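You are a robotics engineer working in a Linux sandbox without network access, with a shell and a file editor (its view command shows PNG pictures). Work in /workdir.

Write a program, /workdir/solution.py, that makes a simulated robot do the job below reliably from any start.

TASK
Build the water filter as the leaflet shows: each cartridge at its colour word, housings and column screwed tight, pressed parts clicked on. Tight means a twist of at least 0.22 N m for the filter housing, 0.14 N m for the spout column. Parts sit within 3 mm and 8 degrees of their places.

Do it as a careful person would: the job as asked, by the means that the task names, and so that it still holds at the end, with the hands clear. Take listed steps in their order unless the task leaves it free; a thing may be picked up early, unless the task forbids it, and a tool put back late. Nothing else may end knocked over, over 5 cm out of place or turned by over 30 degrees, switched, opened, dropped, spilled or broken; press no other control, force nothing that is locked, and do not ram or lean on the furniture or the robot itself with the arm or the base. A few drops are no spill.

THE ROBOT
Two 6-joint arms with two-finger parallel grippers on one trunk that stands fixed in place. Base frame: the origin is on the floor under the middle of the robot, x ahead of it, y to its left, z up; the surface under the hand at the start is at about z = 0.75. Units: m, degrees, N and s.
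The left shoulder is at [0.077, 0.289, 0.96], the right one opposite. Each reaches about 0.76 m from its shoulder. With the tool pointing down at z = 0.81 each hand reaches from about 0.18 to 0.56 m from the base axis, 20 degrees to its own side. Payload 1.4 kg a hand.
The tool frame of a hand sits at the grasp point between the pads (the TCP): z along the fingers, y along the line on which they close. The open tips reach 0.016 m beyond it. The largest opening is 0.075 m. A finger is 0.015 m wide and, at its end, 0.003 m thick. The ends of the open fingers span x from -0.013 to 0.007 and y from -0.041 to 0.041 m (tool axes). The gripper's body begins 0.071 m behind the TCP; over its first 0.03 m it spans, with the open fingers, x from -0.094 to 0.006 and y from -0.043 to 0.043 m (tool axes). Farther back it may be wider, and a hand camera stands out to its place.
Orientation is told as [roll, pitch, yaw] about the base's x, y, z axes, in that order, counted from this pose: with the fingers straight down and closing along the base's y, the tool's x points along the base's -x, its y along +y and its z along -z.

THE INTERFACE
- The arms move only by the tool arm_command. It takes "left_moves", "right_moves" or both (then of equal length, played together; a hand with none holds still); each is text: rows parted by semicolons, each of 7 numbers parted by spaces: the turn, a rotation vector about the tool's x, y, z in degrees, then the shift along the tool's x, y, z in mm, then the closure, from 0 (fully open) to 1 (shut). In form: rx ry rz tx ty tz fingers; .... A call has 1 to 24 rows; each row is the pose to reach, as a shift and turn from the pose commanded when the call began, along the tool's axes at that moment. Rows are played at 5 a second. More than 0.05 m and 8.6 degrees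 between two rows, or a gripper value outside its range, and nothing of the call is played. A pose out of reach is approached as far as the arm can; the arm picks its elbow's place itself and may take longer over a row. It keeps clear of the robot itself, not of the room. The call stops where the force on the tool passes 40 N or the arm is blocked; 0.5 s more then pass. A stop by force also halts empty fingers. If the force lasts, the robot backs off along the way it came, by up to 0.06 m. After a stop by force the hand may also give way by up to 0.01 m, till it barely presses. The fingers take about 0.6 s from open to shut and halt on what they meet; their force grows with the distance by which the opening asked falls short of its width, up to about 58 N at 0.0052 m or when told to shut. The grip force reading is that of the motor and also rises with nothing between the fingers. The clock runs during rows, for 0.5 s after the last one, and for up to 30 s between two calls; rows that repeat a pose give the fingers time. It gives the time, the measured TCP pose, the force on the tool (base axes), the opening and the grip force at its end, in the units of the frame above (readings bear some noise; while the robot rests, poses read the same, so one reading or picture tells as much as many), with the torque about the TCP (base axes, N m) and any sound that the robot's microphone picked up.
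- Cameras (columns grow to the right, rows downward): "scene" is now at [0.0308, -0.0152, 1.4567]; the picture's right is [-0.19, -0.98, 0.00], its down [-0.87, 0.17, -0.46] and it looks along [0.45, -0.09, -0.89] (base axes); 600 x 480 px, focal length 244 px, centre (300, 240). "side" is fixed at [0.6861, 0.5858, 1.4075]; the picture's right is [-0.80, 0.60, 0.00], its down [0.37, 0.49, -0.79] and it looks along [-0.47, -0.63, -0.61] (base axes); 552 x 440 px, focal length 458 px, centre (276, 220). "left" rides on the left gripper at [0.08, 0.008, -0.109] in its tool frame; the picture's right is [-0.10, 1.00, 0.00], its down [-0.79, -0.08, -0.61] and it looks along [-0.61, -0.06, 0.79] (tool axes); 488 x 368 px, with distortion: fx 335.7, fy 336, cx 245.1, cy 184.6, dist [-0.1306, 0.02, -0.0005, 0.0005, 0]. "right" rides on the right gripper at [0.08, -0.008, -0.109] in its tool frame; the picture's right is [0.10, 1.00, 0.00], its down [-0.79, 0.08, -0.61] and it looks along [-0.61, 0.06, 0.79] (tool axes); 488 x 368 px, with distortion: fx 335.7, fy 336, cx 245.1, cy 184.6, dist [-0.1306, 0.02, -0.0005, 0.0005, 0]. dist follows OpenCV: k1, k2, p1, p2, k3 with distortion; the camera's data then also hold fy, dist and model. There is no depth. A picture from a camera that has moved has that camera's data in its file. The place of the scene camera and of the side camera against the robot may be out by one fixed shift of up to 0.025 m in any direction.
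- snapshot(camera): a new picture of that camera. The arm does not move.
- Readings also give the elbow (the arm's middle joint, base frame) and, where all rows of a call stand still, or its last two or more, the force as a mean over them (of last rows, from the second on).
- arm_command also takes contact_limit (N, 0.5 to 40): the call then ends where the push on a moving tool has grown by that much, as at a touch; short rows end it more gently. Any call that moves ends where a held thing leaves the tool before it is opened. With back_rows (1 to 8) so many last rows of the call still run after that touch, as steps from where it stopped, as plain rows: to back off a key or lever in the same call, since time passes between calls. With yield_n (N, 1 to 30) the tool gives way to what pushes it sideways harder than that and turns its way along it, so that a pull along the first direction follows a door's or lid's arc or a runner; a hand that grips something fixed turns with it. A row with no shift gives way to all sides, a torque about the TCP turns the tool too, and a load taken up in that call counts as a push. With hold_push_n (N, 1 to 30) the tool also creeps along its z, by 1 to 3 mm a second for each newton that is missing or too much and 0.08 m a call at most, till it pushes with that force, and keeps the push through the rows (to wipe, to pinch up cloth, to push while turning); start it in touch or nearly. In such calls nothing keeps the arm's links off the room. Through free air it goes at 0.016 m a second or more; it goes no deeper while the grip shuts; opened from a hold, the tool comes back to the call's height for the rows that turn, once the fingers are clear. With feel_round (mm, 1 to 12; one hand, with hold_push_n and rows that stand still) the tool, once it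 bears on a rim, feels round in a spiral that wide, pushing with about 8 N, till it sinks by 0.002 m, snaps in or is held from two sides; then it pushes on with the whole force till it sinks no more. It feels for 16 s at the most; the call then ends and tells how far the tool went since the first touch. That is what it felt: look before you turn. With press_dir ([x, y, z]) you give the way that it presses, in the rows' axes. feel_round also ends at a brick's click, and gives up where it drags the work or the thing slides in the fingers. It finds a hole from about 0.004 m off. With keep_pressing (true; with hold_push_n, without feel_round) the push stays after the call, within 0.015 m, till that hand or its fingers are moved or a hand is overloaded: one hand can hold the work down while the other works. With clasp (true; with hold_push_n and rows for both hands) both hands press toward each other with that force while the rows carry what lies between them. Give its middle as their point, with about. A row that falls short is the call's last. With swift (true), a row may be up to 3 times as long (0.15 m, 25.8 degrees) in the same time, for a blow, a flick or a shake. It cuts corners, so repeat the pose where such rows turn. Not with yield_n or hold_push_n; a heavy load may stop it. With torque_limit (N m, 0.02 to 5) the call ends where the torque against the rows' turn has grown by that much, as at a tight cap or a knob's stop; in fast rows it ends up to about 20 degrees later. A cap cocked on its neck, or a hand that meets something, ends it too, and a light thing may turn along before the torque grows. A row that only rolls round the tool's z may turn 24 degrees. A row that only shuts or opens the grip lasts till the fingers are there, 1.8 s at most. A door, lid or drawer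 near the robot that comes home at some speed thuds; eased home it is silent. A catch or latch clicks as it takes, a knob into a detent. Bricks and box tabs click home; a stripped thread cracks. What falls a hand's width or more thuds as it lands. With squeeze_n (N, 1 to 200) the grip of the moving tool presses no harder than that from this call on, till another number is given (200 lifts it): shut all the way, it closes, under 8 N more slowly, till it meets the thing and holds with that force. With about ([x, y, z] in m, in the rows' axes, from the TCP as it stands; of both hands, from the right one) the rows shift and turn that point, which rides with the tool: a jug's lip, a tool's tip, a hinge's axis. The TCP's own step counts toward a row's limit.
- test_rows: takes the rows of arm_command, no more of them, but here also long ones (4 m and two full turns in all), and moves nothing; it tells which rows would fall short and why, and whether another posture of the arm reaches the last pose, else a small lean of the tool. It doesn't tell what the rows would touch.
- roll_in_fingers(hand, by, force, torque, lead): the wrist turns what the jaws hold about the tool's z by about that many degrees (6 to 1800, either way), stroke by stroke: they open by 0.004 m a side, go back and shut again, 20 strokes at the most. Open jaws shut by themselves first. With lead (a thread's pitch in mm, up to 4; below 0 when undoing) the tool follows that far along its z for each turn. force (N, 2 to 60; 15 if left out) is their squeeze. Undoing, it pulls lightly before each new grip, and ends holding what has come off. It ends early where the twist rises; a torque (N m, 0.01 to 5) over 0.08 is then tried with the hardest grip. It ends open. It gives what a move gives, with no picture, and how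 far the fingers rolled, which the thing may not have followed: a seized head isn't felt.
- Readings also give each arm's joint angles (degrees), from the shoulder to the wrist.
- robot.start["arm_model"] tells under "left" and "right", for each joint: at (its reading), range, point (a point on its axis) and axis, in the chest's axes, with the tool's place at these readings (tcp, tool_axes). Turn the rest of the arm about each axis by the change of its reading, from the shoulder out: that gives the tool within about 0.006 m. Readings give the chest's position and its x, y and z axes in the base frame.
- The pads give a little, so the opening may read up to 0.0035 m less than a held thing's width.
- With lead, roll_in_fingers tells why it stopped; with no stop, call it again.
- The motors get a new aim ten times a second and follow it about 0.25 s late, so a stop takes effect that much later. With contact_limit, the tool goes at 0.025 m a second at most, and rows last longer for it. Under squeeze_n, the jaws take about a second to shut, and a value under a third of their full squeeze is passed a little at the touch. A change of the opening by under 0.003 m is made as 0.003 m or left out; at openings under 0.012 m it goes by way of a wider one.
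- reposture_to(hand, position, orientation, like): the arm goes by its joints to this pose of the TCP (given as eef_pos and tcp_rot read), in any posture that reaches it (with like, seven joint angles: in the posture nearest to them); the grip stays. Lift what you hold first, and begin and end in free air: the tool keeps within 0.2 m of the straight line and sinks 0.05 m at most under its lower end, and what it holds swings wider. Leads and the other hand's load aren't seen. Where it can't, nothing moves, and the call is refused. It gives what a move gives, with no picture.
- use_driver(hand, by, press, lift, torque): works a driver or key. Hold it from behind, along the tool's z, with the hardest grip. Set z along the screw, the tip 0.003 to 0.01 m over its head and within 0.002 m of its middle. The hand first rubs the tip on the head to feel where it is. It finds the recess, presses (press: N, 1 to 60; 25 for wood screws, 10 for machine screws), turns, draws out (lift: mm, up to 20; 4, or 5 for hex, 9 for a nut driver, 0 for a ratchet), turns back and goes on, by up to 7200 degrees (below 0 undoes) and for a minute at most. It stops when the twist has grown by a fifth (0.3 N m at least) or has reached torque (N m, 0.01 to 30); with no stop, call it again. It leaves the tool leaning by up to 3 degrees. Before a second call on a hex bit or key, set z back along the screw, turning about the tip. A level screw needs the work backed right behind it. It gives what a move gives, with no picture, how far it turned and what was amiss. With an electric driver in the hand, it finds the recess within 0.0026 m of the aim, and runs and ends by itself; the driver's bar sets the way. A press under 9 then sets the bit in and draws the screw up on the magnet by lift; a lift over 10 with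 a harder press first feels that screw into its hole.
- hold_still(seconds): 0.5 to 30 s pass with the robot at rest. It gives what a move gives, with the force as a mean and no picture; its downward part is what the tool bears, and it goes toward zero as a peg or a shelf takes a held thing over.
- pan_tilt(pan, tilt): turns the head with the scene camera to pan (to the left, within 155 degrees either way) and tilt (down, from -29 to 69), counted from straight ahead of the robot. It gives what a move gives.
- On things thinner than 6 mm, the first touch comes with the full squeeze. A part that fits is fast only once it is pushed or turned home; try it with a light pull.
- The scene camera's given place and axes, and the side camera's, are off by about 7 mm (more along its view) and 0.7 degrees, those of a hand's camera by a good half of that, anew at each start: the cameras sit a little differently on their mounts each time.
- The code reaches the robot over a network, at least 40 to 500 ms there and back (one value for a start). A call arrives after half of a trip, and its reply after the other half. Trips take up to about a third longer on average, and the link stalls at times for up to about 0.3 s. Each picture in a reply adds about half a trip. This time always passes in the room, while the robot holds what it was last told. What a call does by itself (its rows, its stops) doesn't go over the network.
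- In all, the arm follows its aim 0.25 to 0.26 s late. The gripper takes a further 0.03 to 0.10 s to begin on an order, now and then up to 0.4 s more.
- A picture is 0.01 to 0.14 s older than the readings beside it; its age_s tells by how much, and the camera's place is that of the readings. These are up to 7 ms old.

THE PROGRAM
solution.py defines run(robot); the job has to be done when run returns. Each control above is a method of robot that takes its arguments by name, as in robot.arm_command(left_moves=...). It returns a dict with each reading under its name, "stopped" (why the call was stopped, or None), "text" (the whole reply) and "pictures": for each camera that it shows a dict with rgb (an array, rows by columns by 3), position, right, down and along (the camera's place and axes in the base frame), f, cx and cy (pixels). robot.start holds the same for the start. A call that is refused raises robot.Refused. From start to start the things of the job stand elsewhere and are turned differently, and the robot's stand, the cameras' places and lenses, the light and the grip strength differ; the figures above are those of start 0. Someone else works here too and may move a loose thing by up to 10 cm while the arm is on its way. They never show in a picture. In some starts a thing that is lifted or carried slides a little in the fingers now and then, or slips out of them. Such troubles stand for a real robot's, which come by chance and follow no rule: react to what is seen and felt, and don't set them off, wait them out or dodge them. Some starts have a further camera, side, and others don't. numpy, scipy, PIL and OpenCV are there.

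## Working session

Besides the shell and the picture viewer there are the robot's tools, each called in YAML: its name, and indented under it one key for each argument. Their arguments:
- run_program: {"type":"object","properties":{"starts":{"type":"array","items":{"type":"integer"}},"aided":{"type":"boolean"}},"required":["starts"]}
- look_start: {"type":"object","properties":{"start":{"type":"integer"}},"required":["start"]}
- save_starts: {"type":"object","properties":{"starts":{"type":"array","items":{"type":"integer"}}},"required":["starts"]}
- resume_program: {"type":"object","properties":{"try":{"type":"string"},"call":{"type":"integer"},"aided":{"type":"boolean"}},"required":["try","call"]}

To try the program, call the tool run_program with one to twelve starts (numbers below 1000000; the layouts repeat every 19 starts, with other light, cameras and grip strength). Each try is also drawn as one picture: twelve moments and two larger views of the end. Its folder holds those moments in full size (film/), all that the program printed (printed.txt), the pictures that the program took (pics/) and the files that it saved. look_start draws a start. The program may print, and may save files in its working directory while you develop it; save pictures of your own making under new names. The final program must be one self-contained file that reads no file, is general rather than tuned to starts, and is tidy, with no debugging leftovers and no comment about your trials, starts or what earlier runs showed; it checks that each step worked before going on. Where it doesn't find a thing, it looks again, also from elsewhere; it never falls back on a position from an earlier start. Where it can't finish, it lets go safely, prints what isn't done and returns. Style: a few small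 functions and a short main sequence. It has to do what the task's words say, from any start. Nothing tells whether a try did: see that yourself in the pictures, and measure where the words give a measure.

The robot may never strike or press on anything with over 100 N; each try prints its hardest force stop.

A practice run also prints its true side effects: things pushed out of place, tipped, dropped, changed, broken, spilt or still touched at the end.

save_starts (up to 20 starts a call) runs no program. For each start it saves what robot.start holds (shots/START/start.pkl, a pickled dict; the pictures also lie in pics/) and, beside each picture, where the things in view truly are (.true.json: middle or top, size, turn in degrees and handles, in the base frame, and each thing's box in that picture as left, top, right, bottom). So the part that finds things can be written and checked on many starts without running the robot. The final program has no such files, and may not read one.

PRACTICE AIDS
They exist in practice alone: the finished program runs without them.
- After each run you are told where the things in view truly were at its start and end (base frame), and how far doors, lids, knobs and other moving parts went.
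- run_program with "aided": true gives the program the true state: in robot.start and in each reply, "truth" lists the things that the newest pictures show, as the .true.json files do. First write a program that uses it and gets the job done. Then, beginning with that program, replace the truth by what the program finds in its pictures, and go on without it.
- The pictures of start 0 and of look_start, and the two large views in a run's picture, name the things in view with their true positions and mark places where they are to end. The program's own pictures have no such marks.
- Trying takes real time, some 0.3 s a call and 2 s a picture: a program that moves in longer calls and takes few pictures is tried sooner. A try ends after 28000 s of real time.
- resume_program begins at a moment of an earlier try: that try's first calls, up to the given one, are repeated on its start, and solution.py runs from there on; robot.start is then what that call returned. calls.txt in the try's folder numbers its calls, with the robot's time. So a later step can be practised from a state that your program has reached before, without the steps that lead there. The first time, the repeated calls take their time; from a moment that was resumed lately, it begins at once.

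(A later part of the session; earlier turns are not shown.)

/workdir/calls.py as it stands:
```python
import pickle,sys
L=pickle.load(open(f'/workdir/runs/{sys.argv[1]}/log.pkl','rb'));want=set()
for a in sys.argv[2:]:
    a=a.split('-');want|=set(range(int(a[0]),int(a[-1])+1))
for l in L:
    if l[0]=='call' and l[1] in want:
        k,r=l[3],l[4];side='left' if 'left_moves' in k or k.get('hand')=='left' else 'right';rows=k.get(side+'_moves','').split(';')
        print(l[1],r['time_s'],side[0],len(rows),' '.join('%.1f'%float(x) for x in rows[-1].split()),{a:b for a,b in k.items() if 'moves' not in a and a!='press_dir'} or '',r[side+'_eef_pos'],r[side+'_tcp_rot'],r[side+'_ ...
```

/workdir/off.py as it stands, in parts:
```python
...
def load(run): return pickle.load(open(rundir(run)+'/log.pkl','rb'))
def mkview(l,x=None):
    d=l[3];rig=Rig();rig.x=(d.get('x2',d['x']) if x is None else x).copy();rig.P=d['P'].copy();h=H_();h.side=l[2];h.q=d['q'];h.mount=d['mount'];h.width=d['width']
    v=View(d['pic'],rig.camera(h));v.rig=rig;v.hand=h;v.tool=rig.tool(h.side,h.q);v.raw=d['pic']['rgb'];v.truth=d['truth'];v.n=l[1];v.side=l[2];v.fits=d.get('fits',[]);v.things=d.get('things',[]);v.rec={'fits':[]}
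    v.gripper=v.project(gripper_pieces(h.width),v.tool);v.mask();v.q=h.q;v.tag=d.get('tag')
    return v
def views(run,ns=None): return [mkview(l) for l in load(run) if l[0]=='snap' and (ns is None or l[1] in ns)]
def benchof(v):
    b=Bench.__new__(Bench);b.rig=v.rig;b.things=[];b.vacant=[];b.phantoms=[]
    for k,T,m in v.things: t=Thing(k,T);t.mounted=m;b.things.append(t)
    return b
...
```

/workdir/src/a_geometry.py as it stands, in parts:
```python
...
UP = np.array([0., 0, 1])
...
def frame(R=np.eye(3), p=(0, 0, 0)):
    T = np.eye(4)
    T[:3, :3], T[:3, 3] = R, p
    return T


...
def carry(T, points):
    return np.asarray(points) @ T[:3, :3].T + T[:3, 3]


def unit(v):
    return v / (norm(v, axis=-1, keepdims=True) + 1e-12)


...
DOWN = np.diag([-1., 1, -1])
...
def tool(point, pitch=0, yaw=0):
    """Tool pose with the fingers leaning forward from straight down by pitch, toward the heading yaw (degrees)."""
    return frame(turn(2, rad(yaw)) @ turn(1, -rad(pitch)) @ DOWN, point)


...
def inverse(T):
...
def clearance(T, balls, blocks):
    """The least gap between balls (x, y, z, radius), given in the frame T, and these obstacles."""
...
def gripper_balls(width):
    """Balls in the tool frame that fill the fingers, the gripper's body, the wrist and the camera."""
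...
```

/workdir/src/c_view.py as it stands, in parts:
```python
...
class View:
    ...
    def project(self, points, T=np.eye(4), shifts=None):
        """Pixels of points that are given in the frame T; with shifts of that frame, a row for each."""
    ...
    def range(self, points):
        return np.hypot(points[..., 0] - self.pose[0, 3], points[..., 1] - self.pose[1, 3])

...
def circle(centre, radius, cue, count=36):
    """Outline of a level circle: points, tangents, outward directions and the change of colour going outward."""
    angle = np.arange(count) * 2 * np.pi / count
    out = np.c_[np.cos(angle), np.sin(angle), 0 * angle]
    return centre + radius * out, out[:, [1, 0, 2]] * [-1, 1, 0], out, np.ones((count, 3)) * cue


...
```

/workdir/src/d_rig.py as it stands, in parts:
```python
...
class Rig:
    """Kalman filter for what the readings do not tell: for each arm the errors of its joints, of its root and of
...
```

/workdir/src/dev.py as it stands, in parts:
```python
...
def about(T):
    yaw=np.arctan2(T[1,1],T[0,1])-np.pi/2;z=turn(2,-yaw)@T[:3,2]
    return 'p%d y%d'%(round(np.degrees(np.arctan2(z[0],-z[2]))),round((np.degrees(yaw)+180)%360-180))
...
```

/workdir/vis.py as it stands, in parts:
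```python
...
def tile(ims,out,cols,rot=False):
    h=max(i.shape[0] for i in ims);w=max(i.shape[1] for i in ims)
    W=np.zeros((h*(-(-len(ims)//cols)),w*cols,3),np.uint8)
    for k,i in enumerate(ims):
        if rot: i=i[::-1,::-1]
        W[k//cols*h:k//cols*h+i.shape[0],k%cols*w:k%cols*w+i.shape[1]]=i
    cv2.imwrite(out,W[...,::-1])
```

```bash
cd /workdir; cat src/b_words.py | cut -c1-200; ls -la --time-style=full-iso runs/022_start4/pics | awk '{print $7,$9}' | sed -n '4,400p' | awk 'NR%12==0'
```

```text
# ---------------------------------------------------------------- the base and its print

DECK = 30 * MM
SOCKETS = [np.array([x, 26, 30]) * MM for x in (-82, 0, 82)]
INLET, OUTLET, PIN = (np.array([x, -38, 30]) * MM for x in (-41, 41, 100))
HOLES = [*SOCKETS, INLET, OUTLET]
LABELS = np.array([(-82, -11, 30), (0, -11, 30), (82, -11, 30), (-16, -42, 30), (16, -42, 30)]) * MM
# "1 WHITE", "2 BLACK", "3 ORANGE", "IN" and "OUT" as one strip of bits, four to the millimetre.
PRINT = (
    'c-pO2JC5T<5UoZ7+YXHF)WJaQBTP7f!1ht*2oow0L<$oq^aTv~DCS@ShdzRPuz^z=8<++Nw%@DfN2Ar+UXL3>0csXs{a#g3<X@b7ik*0oy|_jyaY'
    ';gBd-1Iu#Px0zn{#dqg+R1Y=bR)`gpUwD0l`sN3eyo$#jX73v!yr?4pzlc)G%#n-%<FSc@H}lJ`^D;>K-CMh0pbt7jb~_BSlsL#0X)D<B8+>id)Q'
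    'CMbLL^!gyLOn&s9JQHY4F;k>7CP?6ZeJ{0jvPchKSh)^=MV?+Na9EGJBla{3Imhcr-6+@CsM7JXD<>q=4QHp*so#m{ATD^CZSv}t@A$X0WeN|7xf'
    'DPj~7CwAJ3PtqEY7G5cJ&B6gEQo8c_lxOUdNzFGW6gjg0}hYfApY1L0MZAzwfBwbDj@a&KJM{ID)$6Mn^wgLQtkp2w;qaL!Sqf{TLOLC*_H4%tR?'
    'Cb5?a9b2;GgEqvn7(QY23h`hJ9?+jvS+kv+k(ghvS1*3eEKJnGPE$iug9^{gX@loU)RQ#e(ou;=-ASbggDsKY~rI@|@kaswZC@9Cp^OtP`hP<;G|'
    'U_NAJ&p@z&V1NyHSzPzJfagaQub8I5kVxl4LTR#JslM>tuk5>Mj5C@lsrbZZofF#orNI;b^HzH{MrZ}LtG9UWj+x+~nfa3<7eSnUnI;Vprg%i|u0'
    '`s`dCo+>7@4C;oRDe^fR?0aEz1lLgnke(B(Rm>`oQah4qILq#SYI*4+>$b5R5J4Nwd$N&(s<*xPI>25<{(miLG^njrul2hofeMeKQ(NiV>O+sKZ!'
    '%L<u&m_Pe(?j%)5X2sYdoFkm~xZ`nAA8lDcfAj4r>v1C~%UQ>p>j(yRv;xC-VP5Z^RYx0HD+c0#kdO^&;;_^WI6%!uF!@wH(2Jzb#JTx5%t3Do>&'
    'G1Ar5yzH1Diwx>*vs)Rq#hqn`wDTGQl1ZVC9ytiDcP~iTh88!%#J4p{9BrRq~nK3A3em^rLN1IZx_qT**eYcObc+(B?j0Kxx+kE-HBxXV_*ow!u@'
    'vYCiclho`=_IEZcz*xv6p5X+aiVvDYvqrlnQdIWC^%X4%q=NPFfikJmcPFKgFR+jV(nPjXXbbkE_p=QII(HY}n4!IM3n>^U)o&k*$sH)(f2&#;U0'
    'oy;>s6JD2=9+iqf{QgHEo=_S41Td3cX!?PscQjp*xPhimG<|#|djw!f{=cKk-?QT>8pl=1U7SS4-ybtCZPo5MGX})=(=aEyjM8ytfPUhTaN?J;#x'
    '&27QcM+PtUyT-Bd3!3=+>`<FX&WRI(2w8$TKN*u-d5uMK!gnZ<z2F?P@x%je(**Y44HiB)7>6J@sQ%n)T~a$<<E`Q$D(`nl{kozFJq6?|SWmd7AJ'
    '86$YvQ^SZHau6$V0fx0kk-W=<YFhji9fvfSmf6Coo#i1vo')
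WORDS = np.unpackbits(np.frombuffer(zlib.decompress(base64.b85decode(PRINT)), np.uint8))[:597 * 41].reshape(-1, 41).T
WORDS = np.split(cv2.GaussianBlur(-WORDS.astype(np.float32), (0, 0), 2), [161, 322, 483, 532], axis=1)

00:00:00.000000000 126_right.png
00:00:00.000000000 148_right.png
00:00:00.000000000 180_left.png
00:00:00.000000000 203_left.png
00:00:00.000000000 237_right.png
00:00:00.000000000 272_left.png
00:00:00.000000000 321_right.png
00:00:00.000000000 400_right.png
00:00:00.000000000 428_right.png
00:00:00.000000000 495_left.png
00:00:00.000000000 570_left.png
00:00:00.000000000 597_right.png
00:00:00.000000000 628_right.png
00:00:00.000000000 712_right.png
00:00:00.000000000 749_right.png
00:00:00.000000000 810_right.png
00:00:00.000000000 932_right.png
```

```bash
cd /workdir; python3 off.py 022_start4 654-785 3 1.2; python3 calls.py 022_start4 657-680 | cut -c1-200
```

```text
[654, 658, 681, 683, 685, 726, 734, 737, 741, 743, 745, 778, 780, 782]
657 1473.1 r 13 -30.9 1.8 -47.0 67.7 230.2 -52.7 1.0  [0.4033, -0.1426, 0.8198] [0.3, -33.6, 11.7] [-2.4, -1.1, -0.5] 0.0246 54.0 
659 1475.1 r 5 -0.7 2.7 1.5 9.4 -2.3 8.1 1.0  [0.403, -0.1406, 0.8129] [1.4, -30.8, 11.3] [-0.1, 0.0, 0.6] 0.0246 53.5 
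660 1477.2 r 7 -0.2 -0.5 -0.6 -2.1 -0.5 0.5 1.0  [0.4034, -0.1416, 0.8124] [1.7, -31.1, 11.4] [-0.6, 0.1, 0.3] 0.0246 53.5 
661 1478.9 r 5 0.4 1.6 -0.2 9.2 -1.3 6.6 1.0  [0.4026, -0.1424, 0.8055] [1.6, -30.7, 11.4] [-2.1, -1.0, 3.3] 0.0246 53.5 
662 1480.3 r 4 -0.4 -3.6 0.6 -22.4 5.3 -19.3 1.0  [0.4037, -0.1397, 0.8185] [2.0, -31.9, 10.9] [0.6, 0.4, -1.5] 0.0246 53.8 
663 1482.2 r 6 0.0 2.0 -0.4 13.1 -4.2 12.2 1.0  [0.4057, -0.1412, 0.8135] [1.8, -31.0, 11.2] [0.1, -0.1, 0.4] 0.0246 54.5 
664 1483.8 r 5 0.4 1.8 -0.2 10.3 -1.5 7.5 1.0  [0.4041, -0.1418, 0.8097] [1.7, -30.8, 11.2] [-4.2, -2.6, 7.8] 0.0246 54.4 
665 1485.2 r 3 -0.3 -3.3 0.6 -18.0 4.1 -19.0 1.0  [0.4043, -0.1405, 0.8153] [1.9, -31.3, 11.1] [1.2, -0.1, -2.1] 0.0246 53.7 
666 1487.1 r 6 0.2 1.0 -0.1 10.5 -0.3 8.9 1.0  [0.4021, -0.1406, 0.8119] [2.0, -31.7, 11.1] [1.0, -0.1, 0.9] 0.0246 53.6 
667 1488.7 r 5 0.4 1.6 -0.2 9.0 -1.4 6.4 1.0  [0.4019, -0.1412, 0.8045] [1.8, -31.1, 11.0] [-0.7, -0.7, 1.3] 0.0246 54.5 
668 1490.2 r 4 0.2 1.5 -0.2 12.3 -1.9 1.5 1.0  [0.4015, -0.1413, 0.8033] [1.9, -31.5, 10.9] [0.0, 0.4, 3.3] 0.0246 54.1 
669 1491.7 r 4 0.8 4.8 -0.5 26.4 -4.7 3.4 1.0  [0.4005, -0.141, 0.8011] [1.9, -31.7, 11.0] [-1.3, -1.3, 6.8] 0.0246 54.1 
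670 1493.1 r 4 0.8 4.8 -0.5 26.3 -4.5 4.4 1.0  [0.3996, -0.1415, 0.7998] [1.9, -31.5, 11.1] [-3.1, -1.2, 12.4] 0.0246 54.3 
671 1494.6 r 4 0.8 4.8 -0.5 25.5 -4.4 3.8 1.0  [0.3982, -0.1415, 0.7988] [1.6, -31.3, 10.9] [-4.6, -4.3, 18.9] 0.0246 54.2 
672 1496.0 r 4 0.6 3.9 -0.4 20.0 -3.5 3.3 1.0  [0.3947, -0.1431, 0.7936] [1.3, -30.6, 11.1] [-4.0, -2.1, 20.3] 0.0246 53.9 
673 1497.5 r 4 0.6 3.8 -0.3 20.6 -3.3 7.0 1.0  [0.3938, -0.1438, 0.792] [1.1, -30.5, 11.0] [-7.1, -4.4, 27.8] 0.0246 54.1 
674 1499.0 r 4 0.6 3.8 -0.3 19.5 -3.3 3.8 1.0  [0.3933, -0.1441, 0.7912] [1.0, -30.4, 11.0] [-8.0, -4.4, 32.7] 0.0246 53.2 
675 1501.0 r 7 -5.0 -29.8 2.8 -144.0 20.7 -64.8 1.0  [0.4031, -0.1414, 0.8007] [1.7, -32.7, 10.2] [-10.5, -3.6, 9.6] 0.0246 54.0 
676 1502.1 r 2 0.5 -1.4 0.7 -6.7 -0.1 -7.1 1.0  [0.4028, -0.141, 0.8016] [1.6, -32.7, 10.3] [-2.9, -1.7, 2.0] 0.0246 54.2 
677 1503.6 r 4 -0.2 -0.9 0.1 -20.9 1.6 -25.9 1.0  [0.4044, -0.1402, 0.8291] [1.8, -33.3, 10.2] [-0.6, 0.7, -0.9] 0.0246 54.1 
678 1504.7 l 2 -0.2 0.8 -0.2 1.4 -0.4 5.0 0.6  [0.26, 0.4161, 1.0023] [-0.6, -10.8, 21.8] [-1.5, 0.2, 0.3] 0.0298 0.0 
679 1506.1 l 4 -0.0 -0.0 -0.0 0.0 -0.0 0.0 0.6  [0.26, 0.416, 1.0022] [-0.7, -10.9, 22.0] [-0.1, 0.8, 0.2] 0.0298 0.1 
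680 1507.2 r 2 -0.3 3.3 -1.2 13.1 -2.6 11.1 1.0  [0.4034, -0.1401, 0.8218] [1.9, -31.5, 11.3] [-1.8, -0.1, 0.3] 0.0246 54.1 
```

View /workdir/v/a.png

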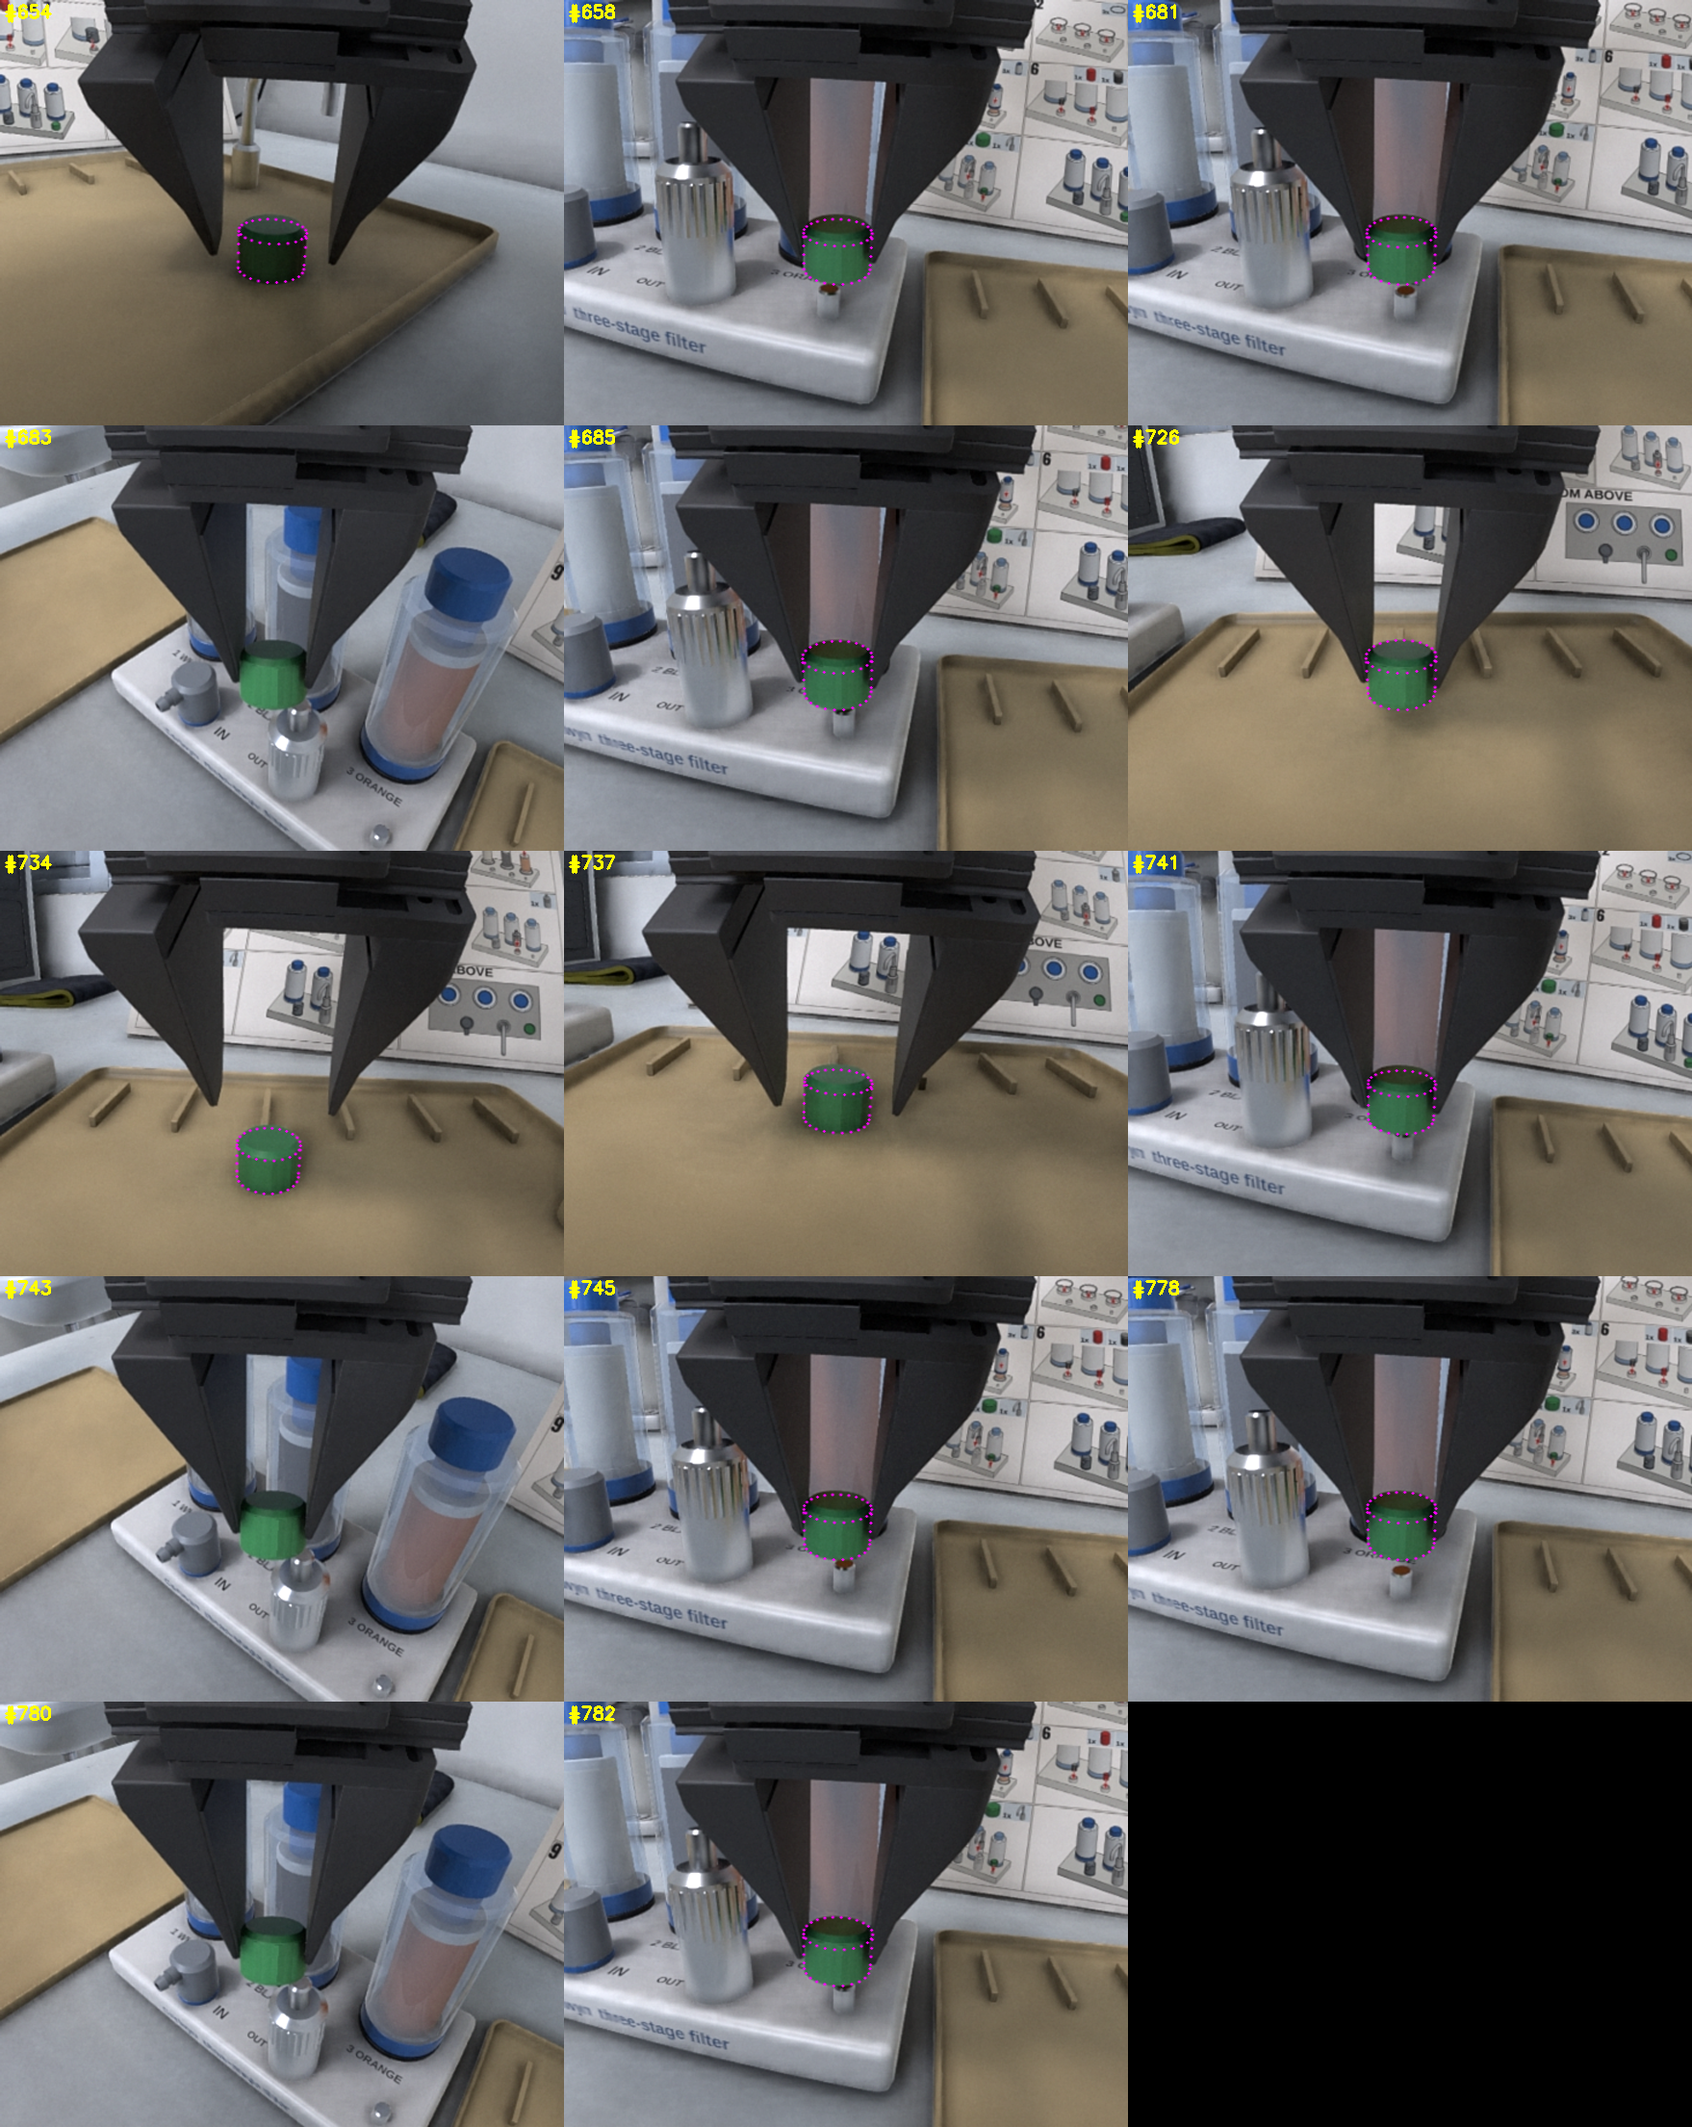

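```bash
cd /workdir; grep -n -i -A14 "knob" runs/018_start4/dev.txt | head -60 | cut -c1-200; python3 calls.py 022_start4 686-700 | cut -c1-160
```

```text
15:knob shift [6. 0. 0.] 0.7853765869140625
16:knob seen 0.60 [-4.72 -0.11  0.88] [ 0.2 -0. ] 179.74846546565405
17- at grasp [-1.02  0.02 -0.78]
18- width 0.0245 53.3
19- in hand q 0.60 seen 0.50 [ 0.5 -0.9 -0.   2.1  0.2 -2.1] lean [-1.3  0.8] width 0.0245
20- in hand q 0.61 seen 0.50 [ 1.1  1.4 -0.1 -0.3  0.1  0.2] lean [1. 1.] width 0.0245
21- base True [ 0.   0.   0.   0.1 -0.8  0. ] off [-1.97  0.56 24.81]
22-     [0.8 0.4]
23-  peck (0, 0) [ 0.81 -0.54  2.11] lean [0.8 0.5] F [-0.3, 0.4, 2.2] [-0.03, -0.04, -0.01] w 0.0245 stop None
24-  push 4 [ 0.22 -0.75  1.65] lean [0.5 0.3] F [1.2, -0.3, 9.3] [-0.05, -0.02, 0.03] w 0.0245 stop None
25-  push 8 [ 0.25 -0.91  0.86] lean [0.3 0.4] F [1.3, 1.2, 13.0] [-0.07, 0.0, -0.02] w 0.0245 stop None
26-  push 12 [ 0.45 -1.02  0.4 ] lean [0.  0.3] F [1.3, 0.1, 16.8] [-0.06, 0.01, 0.03] w 0.0245 stop None
27-  push 16 [ 0.65 -1.2   0.01] lean [-0.1  0.3] F [0.3, 0.1, 18.9] [-0.01, -0.02, 0.01] w 0.0245 stop None
28-   #200 369s arm_command {}  {'heard': 'snap'}
29-  push 20 [ 0.78 -0.77 -1.27] lean [-0.2  0.3] F [-1.5, -0.2, 22.3] [-0.14, -0.1, -0.04] w 0.0245 stop None
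30-  eased [ 0.17 -0.02  0.92] lean [-0.3  0.1] F [-0.3, 0.3, 0.6] [-0.18, -0.06, 0.01] w 0.0245 stop None
686 1516.9 r 6 -0.7 2.1 0.1 -0.2 -3.0 8.8 1.0  [0.4029, -0.1403, 0.8165] [3.6, -26.0, 11.3] [-3.6, -1.9, 5.1] 0.0246 53.7 
687 1518.7 r 6 0.7 -0.9 0.8 -5.1 -1.7 4.5 1.0  [0.4033, -0.1403, 0.8167] [3.7, -25.9, 11.1] [-7.4, -1.7, 8.0] 0.0246 54.2 
688 1520.8 r 7 0.1 -0.6 0.4 -3.7 -0.4 5.7 1.0  [0.405, -0.14, 0.8168] [3.6, -25.7, 11.0] [-10.8, -2.8, 10.8] 0.0246 54.2 
689 1522.7 r 6 -0.1 -1.0 0.3 -4.8 -0.1 5.4 1.0  [0.4137, -0.1365, 0.8159] [4.3, -27.6, 10.7] [-13.0, -2.6, 12.4] 0.0246 53.7 
690 1524.5 r 6 0.5 0.7 0.2 5.7 -2.5 -0.1 1.0  [0.4118, -0.1349, 0.8154] [4.7, -27.4, 10.5] [-11.8, -1.9, 13.9] 0.0246 54.4 
691 1526.6 r 7 0.6 -0.1 -0.6 1.4 -4.0 -0.9 1.0  [0.4095, -0.1358, 0.8139] [4.6, -27.6, 11.4] [-11.8, -1.7, 11.9] 0.0246 54.4 
692 1528.7 r 7 0.9 0.1 0.9 1.9 -4.5 -0.8 1.0  [0.409, -0.1359, 0.8134] [4.7, -27.8, 11.3] [-10.0, -0.5, 11.1] 0.0246 54.0 
693 1530.7 r 7 1.0 0.5 0.6 3.0 -5.9 -1.0 1.0  [0.408, -0.1364, 0.8131] [4.8, -27.7, 11.3] [-11.2, 1.5, 12.7] 0.0246 53.9 
694 1532.8 r 7 1.1 0.3 0.6 2.0 -6.5 -0.7 1.0  [0.4077, -0.1368, 0.8131] [4.8, -27.5, 11.2] [-11.6, 1.6, 10.3] 0.0246 53.9 
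695 1535.1 r 8 1.1 0.3 0.6 2.8 -7.2 -0.0 1.0  [0.4083, -0.1376, 0.8129] [5.0, -28.1, 11.0] [-10.2, 6.4, 9.1] 0.0246 53.7 
696 1536.7 r 5 0.5 2.3 -0.1 12.4 -2.3 10.1 1.0  [0.4092, -0.137, 0.8115] [5.3, -28.4, 11.0] [-16.6, 3.3, 17.5] 0.0246 54.2 
697 1538.0 r 3 0.1 -3.3 0.2 -24.5 7.4 -22.2 1.0  [0.4065, -0.1379, 0.8146] [4.3, -26.9, 10.7] [-6.8, 5.1, 2.5] 0.0246 53.5 
698 1539.9 r 6 0.4 1.9 -0.1 12.3 -2.3 13.1 1.0  [0.4075, -0.1386, 0.8148] [3.8, -26.5, 10.7] [-10.8, 3.1, 10.7] 0.0246 54.1 
699 1541.7 r 6 0.2 -0.4 0.6 -2.7 -3.5 0.8 1.0  [0.4108, -0.1385, 0.8149] [4.1, -27.1, 10.4] [-11.5, 3.4, 10.9] 0.0246 54.0 
700 1543.6 r 6 0.1 -0.0 0.1 0.7 -0.4 -0.3 1.0  [0.4104, -0.138, 0.8145] [4.4, -27.3, 10.3] [-10.9, 4.4, 10.6] 0.0246 53.5 
```

```bash
cd /workdir; cat > t9.py <<'E'
from off import *
V=views('022_start4',{654,658,737,741,734,726})
ims=[]
for v in V:
    k,T0,T,q,pose=v.fits[0];v.pose=pose
    c=v.project(np.array([[0,0,.008]]),T)[0].round().astype(int)
    box=(c[0]-50,c[1]-45,c[0]+50,c[1]+45)
    im=v.raw[box[1]:box[3],box[0]:box[2]].astype(np.float32);im=np.clip(im*220/np.percentile(im,97),0,255).astype(np.uint8)
    ims.append(cv2.resize(im,None,fx=5,fy=5,interpolation=cv2.INTER_CUBIC)[::-1,::-1])
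tile(ims,'v/a.png',3)
E
python3 t9.py
```

```text
(no output)
```

View /workdir/v/a.png

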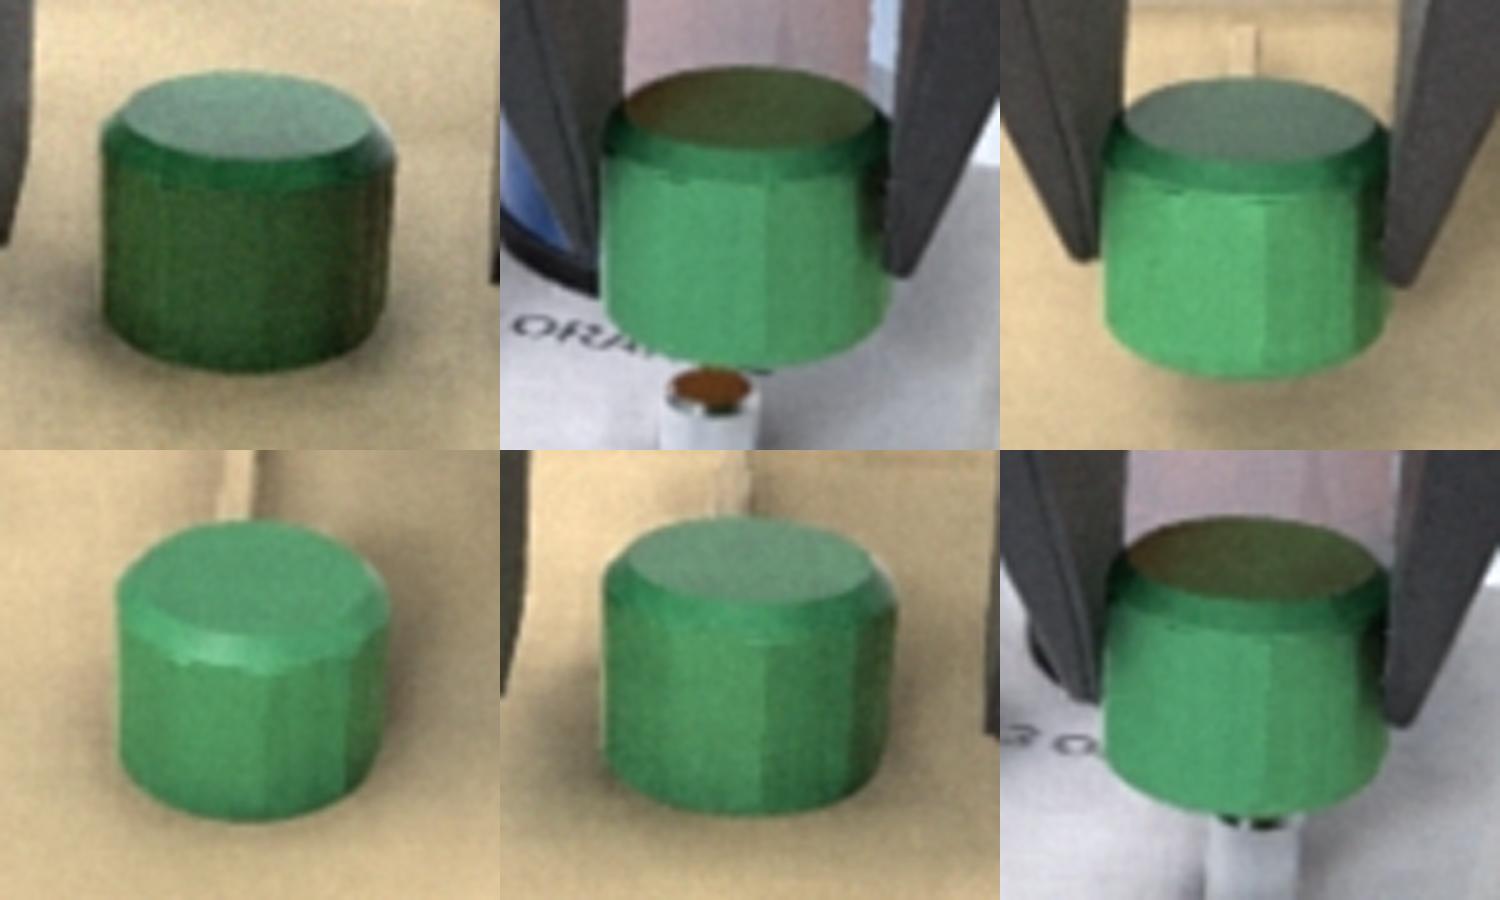

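```bash
cd /workdir; cat > t9.py <<'E'
from off import *
L=load('022_start4')
v=[mkview(l) for l in L if l[0]=='snap' and l[1]==685][0];b=benchof(v)
blocks=[one for t in b.things if t.kind=='housing' for one in t.shape.blocks(t.pose())]
for l in L:
    if l[0]=='call' and (659<=l[1]<=676 or 686<=l[1]<=690):
        r=l[4];R=Rotation.from_euler('xyz',r['right_tcp_rot'],degrees=True).as_matrix()
        q=inverse(inv(Rig.ROOT['right'])@frame(R@DOWN,r['right_eef_pos']));T=v.rig.tool('right',q)
        B=gripper_balls(.025);g=[clearance(T,B[i:i+1],blocks) for i in range(len(B))];i=int(np.argmin(g))
        corner=np.array([(-.094,y,-.071,0) for y in np.linspace(-.043,.043,20)])
        print(l[1],about(T),(T[:3,3]*1000).round(),'gap %.1f'%(g[i]*1000),B[i]*1000,'corner %.1f'%(clearance(T,corner,blocks)*1000),r['right_ft_force'],r['right_ft_torque'])
E
python3 t9.py
```

```text
659 p31 y10 [ 404. -139.  814.] gap 7.0 [-75.5  22.  -62.    9.5] corner 13.1 [-0.1, 0.0, 0.6] [-0.02, 0.01, 0.0]
660 p32 y10 [ 404. -140.  813.] gap 6.8 [-75.5  22.  -62.    9.5] corner 13.3 [-0.6, 0.1, 0.3] [-0.02, 0.04, -0.01]
661 p31 y10 [ 404. -141.  806.] gap 5.4 [-75.5  22.  -62.    9.5] corner 11.8 [-2.1, -1.0, 3.3] [0.16, -0.27, 0.01]
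662 p32 y10 [ 405. -138.  819.] gap 11.1 [-75.5  22.  -62.    9.5] corner 18.2 [0.6, 0.4, -1.5] [0.02, 0.01, -0.02]
663 p32 y10 [ 407. -139.  814.] gap 5.1 [-75.5  22.  -62.    9.5] corner 11.7 [0.1, -0.1, 0.4] [-0.05, 0.0, -0.03]
664 p31 y10 [ 405. -140.  810.] gap 4.6 [-75.5  22.  -62.    9.5] corner 10.9 [-4.2, -2.6, 7.8] [-0.01, 0.02, 0.0]
665 p32 y10 [ 405. -139.  816.] gap 7.7 [-75.5  22.  -62.    9.5] corner 14.5 [1.2, -0.1, -2.1] [0.04, -0.03, 0.01]
666 p32 y10 [ 403. -139.  813.] gap 8.7 [-75.5  22.  -62.    9.5] corner 15.4 [1.0, -0.1, 0.9] [-0.02, 0.03, 0.03]
667 p32 y10 [ 403. -140.  805.] gap 6.7 [-75.5  22.  -62.    9.5] corner 13.1 [-0.7, -0.7, 1.3] [0.05, -0.04, 0.03]
668 p32 y10 [ 402. -140.  804.] gap 7.6 [-75.5  22.  -62.    9.5] corner 14.2 [0.0, 0.4, 3.3] [0.09, -0.11, 0.0]
669 p32 y10 [ 401. -139.  802.] gap 9.0 [-75.5  22.  -62.    9.5] corner 14.4 [-1.3, -1.3, 6.8] [0.27, -0.55, 0.01]
670 p32 y10 [ 401. -140.  800.] gap 9.6 [-75.5  22.  -62.    9.5] corner 13.4 [-3.1, -1.2, 12.4] [0.41, -0.87, 0.03]
671 p32 y9 [ 399. -140.  800.] gap 10.6 [-75.5  22.  -62.    9.5] corner 13.0 [-4.6, -4.3, 18.9] [0.66, -1.29, 0.03]
672 p31 y9 [ 396. -142.  794.] gap 12.4 [-80.  12. -79.  14.] corner 11.0 [-4.0, -2.1, 20.3] [0.44, -1.23, 0.03]
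673 p31 y9 [ 395. -142.  793.] gap 13.0 [-80.  12. -79.  14.] corner 11.1 [-7.1, -4.4, 27.8] [0.65, -1.67, 0.04]
674 p31 y9 [ 394. -143.  792.] gap 13.2 [-80.  12. -79.  14.] corner 11.3 [-8.0, -4.4, 32.7] [0.64, -1.62, 0.07]
675 p33 y9 [ 404. -140.  801.] gap 7.6 [-75.5  22.  -62.    9.5] corner 14.6 [-10.5, -3.6, 9.6] [0.54, -1.27, 0.04]
676 p33 y9 [ 404. -139.  802.] gap 8.0 [-75.5  22.  -62.    9.5] corner 15.2 [-2.9, -1.7, 2.0] [0.15, -0.45, 0.06]
686 p27 y11 [ 404. -139.  817.] gap 1.0 [-75.5  22.  -62.    9.5] corner 6.3 [-3.6, -1.9, 5.1] [0.21, -0.61, 0.06]
687 p26 y10 [ 404. -139.  817.] gap 0.7 [-75.5  22.  -62.    9.5] corner 6.2 [-7.4, -1.7, 8.0] [0.33, -0.99, 0.1]
688 p26 y10 [ 406. -138.  817.] gap -0.5 [-75.5  22.  -62.    9.5] corner 5.8 [-10.8, -2.8, 10.8] [0.45, -1.35, 0.08]
689 p28 y10 [ 415. -135.  816.] gap -1.6 [-80.  12. -79.  14.] corner 6.2 [-13.0, -2.6, 12.4] [0.25, -1.37, 0.14]
690 p28 y10 [ 413. -133.  815.] gap -1.6 [-75.5  22.  -62.    9.5] corner 5.4 [-11.8, -1.9, 13.9] [0.2, -1.41, 0.2]
```

```bash
cd /workdir; cat > t9.py <<'E'
from off import *
L=load('022_start4')
v=[mkview(l) for l in L if l[0]=='snap' and l[1]==685][0];b=benchof(v)
H=min([t for t in b.things if t.kind=='housing'],key=lambda t:t.pose()[1,3]).pose()
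print(H[:3,3],[ (t['name'] if 'name' in t else t) for t in v.truth][:0])
for t in v.truth:
    if 'hous' in str(t): print(str(t)[:260])
rim=carry(H,circle(UP*.1325,.0168,0,72)[0]);sh=carry(H,circle(UP*.115,.0265,0,72)[0])
for l in L:
    if l[0]=='call' and (659<=l[1]<=676 or 686<=l[1]<=696):
        r=l[4];R=Rotation.from_euler('xyz',r['right_tcp_rot'],degrees=True).as_matrix()
        q=inverse(inv(Rig.ROOT['right'])@frame(R@DOWN,r['right_eef_pos']));T=v.rig.tool('right',q)
        a=carry(inv(T),rim)*1000;c=carry(inv(T),sh)*1000
        F=T[:3,:3].T@np.array(r['right_ft_force']);M=T[:3,:3].T@np.array(r['right_ft_torque'])
        p0=np.cross(F,M)/(F@F)*1000;d=unit(F)
        dist=lambda P:norm(np.cross(P-p0,d),axis=1).min()
        print(l[1],'rim',a[a[:,0].argmax()].round(),'shoulder',c[c[:,0].argmax()].round(),'F',F.round(1),'line to rim %.0f shoulder %.0f'%(dist(a),dist(c)))
E
python3 t9.py
```

```text
[ 0.47 -0.12  0.78] []
{'name': 'housing seal', 'centre': [0.472, -0.122, 0.782], 'size': [0.056, 0.056, 0.004], 'yaw': -68.0, 'tilt': 0, 'foot_top_z': [0.78, 0.784]}
{'name': 'housing seal', 'centre': [0.473, -0.04, 0.782], 'size': [0.056, 0.056, 0.004], 'yaw': -51.0, 'tilt': 0, 'foot_top_z': [0.78, 0.784]}
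{'name': 'housing seal', 'centre': [0.472, 0.041, 0.782], 'size': [0.056, 0.056, 0.004], 'yaw': -32.0, 'tilt': 0, 'foot_top_z': [0.78, 0.784]}
{'name': 'filter housing', 'centre': [0.473, 0.042, 0.851], 'size': [0.054, 0.054, 0.133], 'yaw': 46.0, 'tilt': 0, 'foot_top_z': [0.784, 0.917]}
{'name': 'filter housing', 'centre': [0.473, -0.04, 0.851], 'size': [0.054, 0.054, 0.133], 'yaw': -124.0, 'tilt': 0, 'foot_top_z': [0.784, 0.917]}
{'name': 'filter housing', 'centre': [0.473, -0.122, 0.851], 'size': [0.054, 0.054, 0.133], 'yaw': -103.0, 'tilt': 0, 'foot_top_z': [0.784, 0.917]}
659 rim [-100.    8.  -59.] shoulder [-83.   8. -50.] F [-0.2  0.  -0.6] line to rim 97 shoulder 85
660 rim [-100.   10.  -59.] shoulder [-83.   9. -50.] F [ 0.3  0.2 -0.6] line to rim 176 shoulder 156
661 rim [-104.   10.  -66.] shoulder [-87.  10. -56.] F [ 0.2 -0.6 -4. ] line to rim 34 shoulder 17
662 rim [-97.   8. -53.] shoulder [-80.   8. -44.] F [0.3 0.3 1.6] line to rim 90 shoulder 74
663 rim [-98.  10. -60.] shoulder [-80.  10. -50.] F [-0.3 -0.1 -0.3] line to rim 128 shoulder 115
664 rim [-101.   10.  -63.] shoulder [-84.  10. -53.] F [-0.2 -1.7 -9.1] line to rim 104 shoulder 87
665 rim [-98.   9. -57.] shoulder [-81.   9. -47.] F [ 0.1 -0.3  2.4] line to rim 111 shoulder 94
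666 rim [-102.    9.  -58.] shoulder [-85.   9. -49.] F [-1.3 -0.3 -0.2] line to rim 39 shoulder 28
667 rim [-106.   10.  -65.] shoulder [-88.   9. -56.] F [-0.  -0.6 -1.5] line to rim 79 shoulder 62
668 rim [-107.   10.  -65.] shoulder [-90.  10. -56.] F [-1.8  0.5 -2.8] line to rim 26 shoulder 15
669 rim [-109.   10.  -66.] shoulder [-92.   9. -57.] F [-2.4 -0.9 -6.6] line to rim 3 shoulder 15
670 rim [-111.   10.  -67.] shoulder [-93.   9. -58.] F [ -3.8  -0.4 -12.2] line to rim 14 shoulder 1
671 rim [-112.    9.  -68.] shoulder [-95.   9. -58.] F [ -5.6  -3.3 -18.8] line to rim 20 shoulder 6
672 rim [-117.   10.  -72.] shoulder [-100.   10.  -62.] F [ -6.9  -1.3 -19.6] line to rim 26 shoulder 12
673 rim [-119.   10.  -73.] shoulder [-102.   10.  -63.] F [ -7.8  -3.1 -27.8] line to rim 35 shoulder 21
674 rim [-120.   11.  -73.] shoulder [-102.   10.  -63.] F [ -9.5  -3.  -32.5] line to rim 45 shoulder 31
675 rim [-109.   11.  -66.] shoulder [-91.  10. -57.] F [  3.8  -1.8 -14. ] line to rim 30 shoulder 11
676 rim [-108.   10.  -65.] shoulder [-91.  10. -56.] F [ 1.5 -1.2 -3.4] line to rim 11 shoulder 8
686 rim [-93.  10. -65.] shoulder [-77.  10. -53.] F [ 1.2 -1.  -6.3] line to rim 8 shoulder 10
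687 rim [-93.  11. -65.] shoulder [-76.  10. -54.] F [  3.2  -0.  -10.5] line to rim 15 shoulder 4
688 rim [-91.  11. -66.] shoulder [-74.  10. -54.] F [  5.2  -0.4 -14.6] line to rim 17 shoulder 2
689 rim [-85.  10. -68.] shoulder [-69.   9. -57.] F [  5.9   0.4 -17.2] line to rim 26 shoulder 7
690 rim [-87.   8. -68.] shoulder [-70.   7. -57.] F [  4.1   1.1 -17.8] line to rim 22 shoulder 3
691 rim [-90.   8. -68.] shoulder [-73.   7. -57.] F [  4.9   1.3 -16.1] line to rim 21 shoulder 2
692 rim [-91.   8. -68.] shoulder [-74.   8. -57.] F [  3.5   2.1 -14.4] line to rim 11 shoulder 7
693 rim [-92.   9. -68.] shoulder [-75.   8. -57.] F [  3.5   4.4 -16. ] line to rim 22 shoulder 3
694 rim [-92.   9. -68.] shoulder [-75.   8. -57.] F [  5.1   4.4 -14.1] line to rim 24 shoulder 5
695 rim [-92.  11. -67.] shoulder [-75.  10. -56.] F [  3.6   8.8 -11.7] line to rim 25 shoulder 5
696 rim [-92.  11. -68.] shoulder [-75.  10. -58.] F [  5.5   7.6 -22.5] line to rim 31 shoulder 12
```

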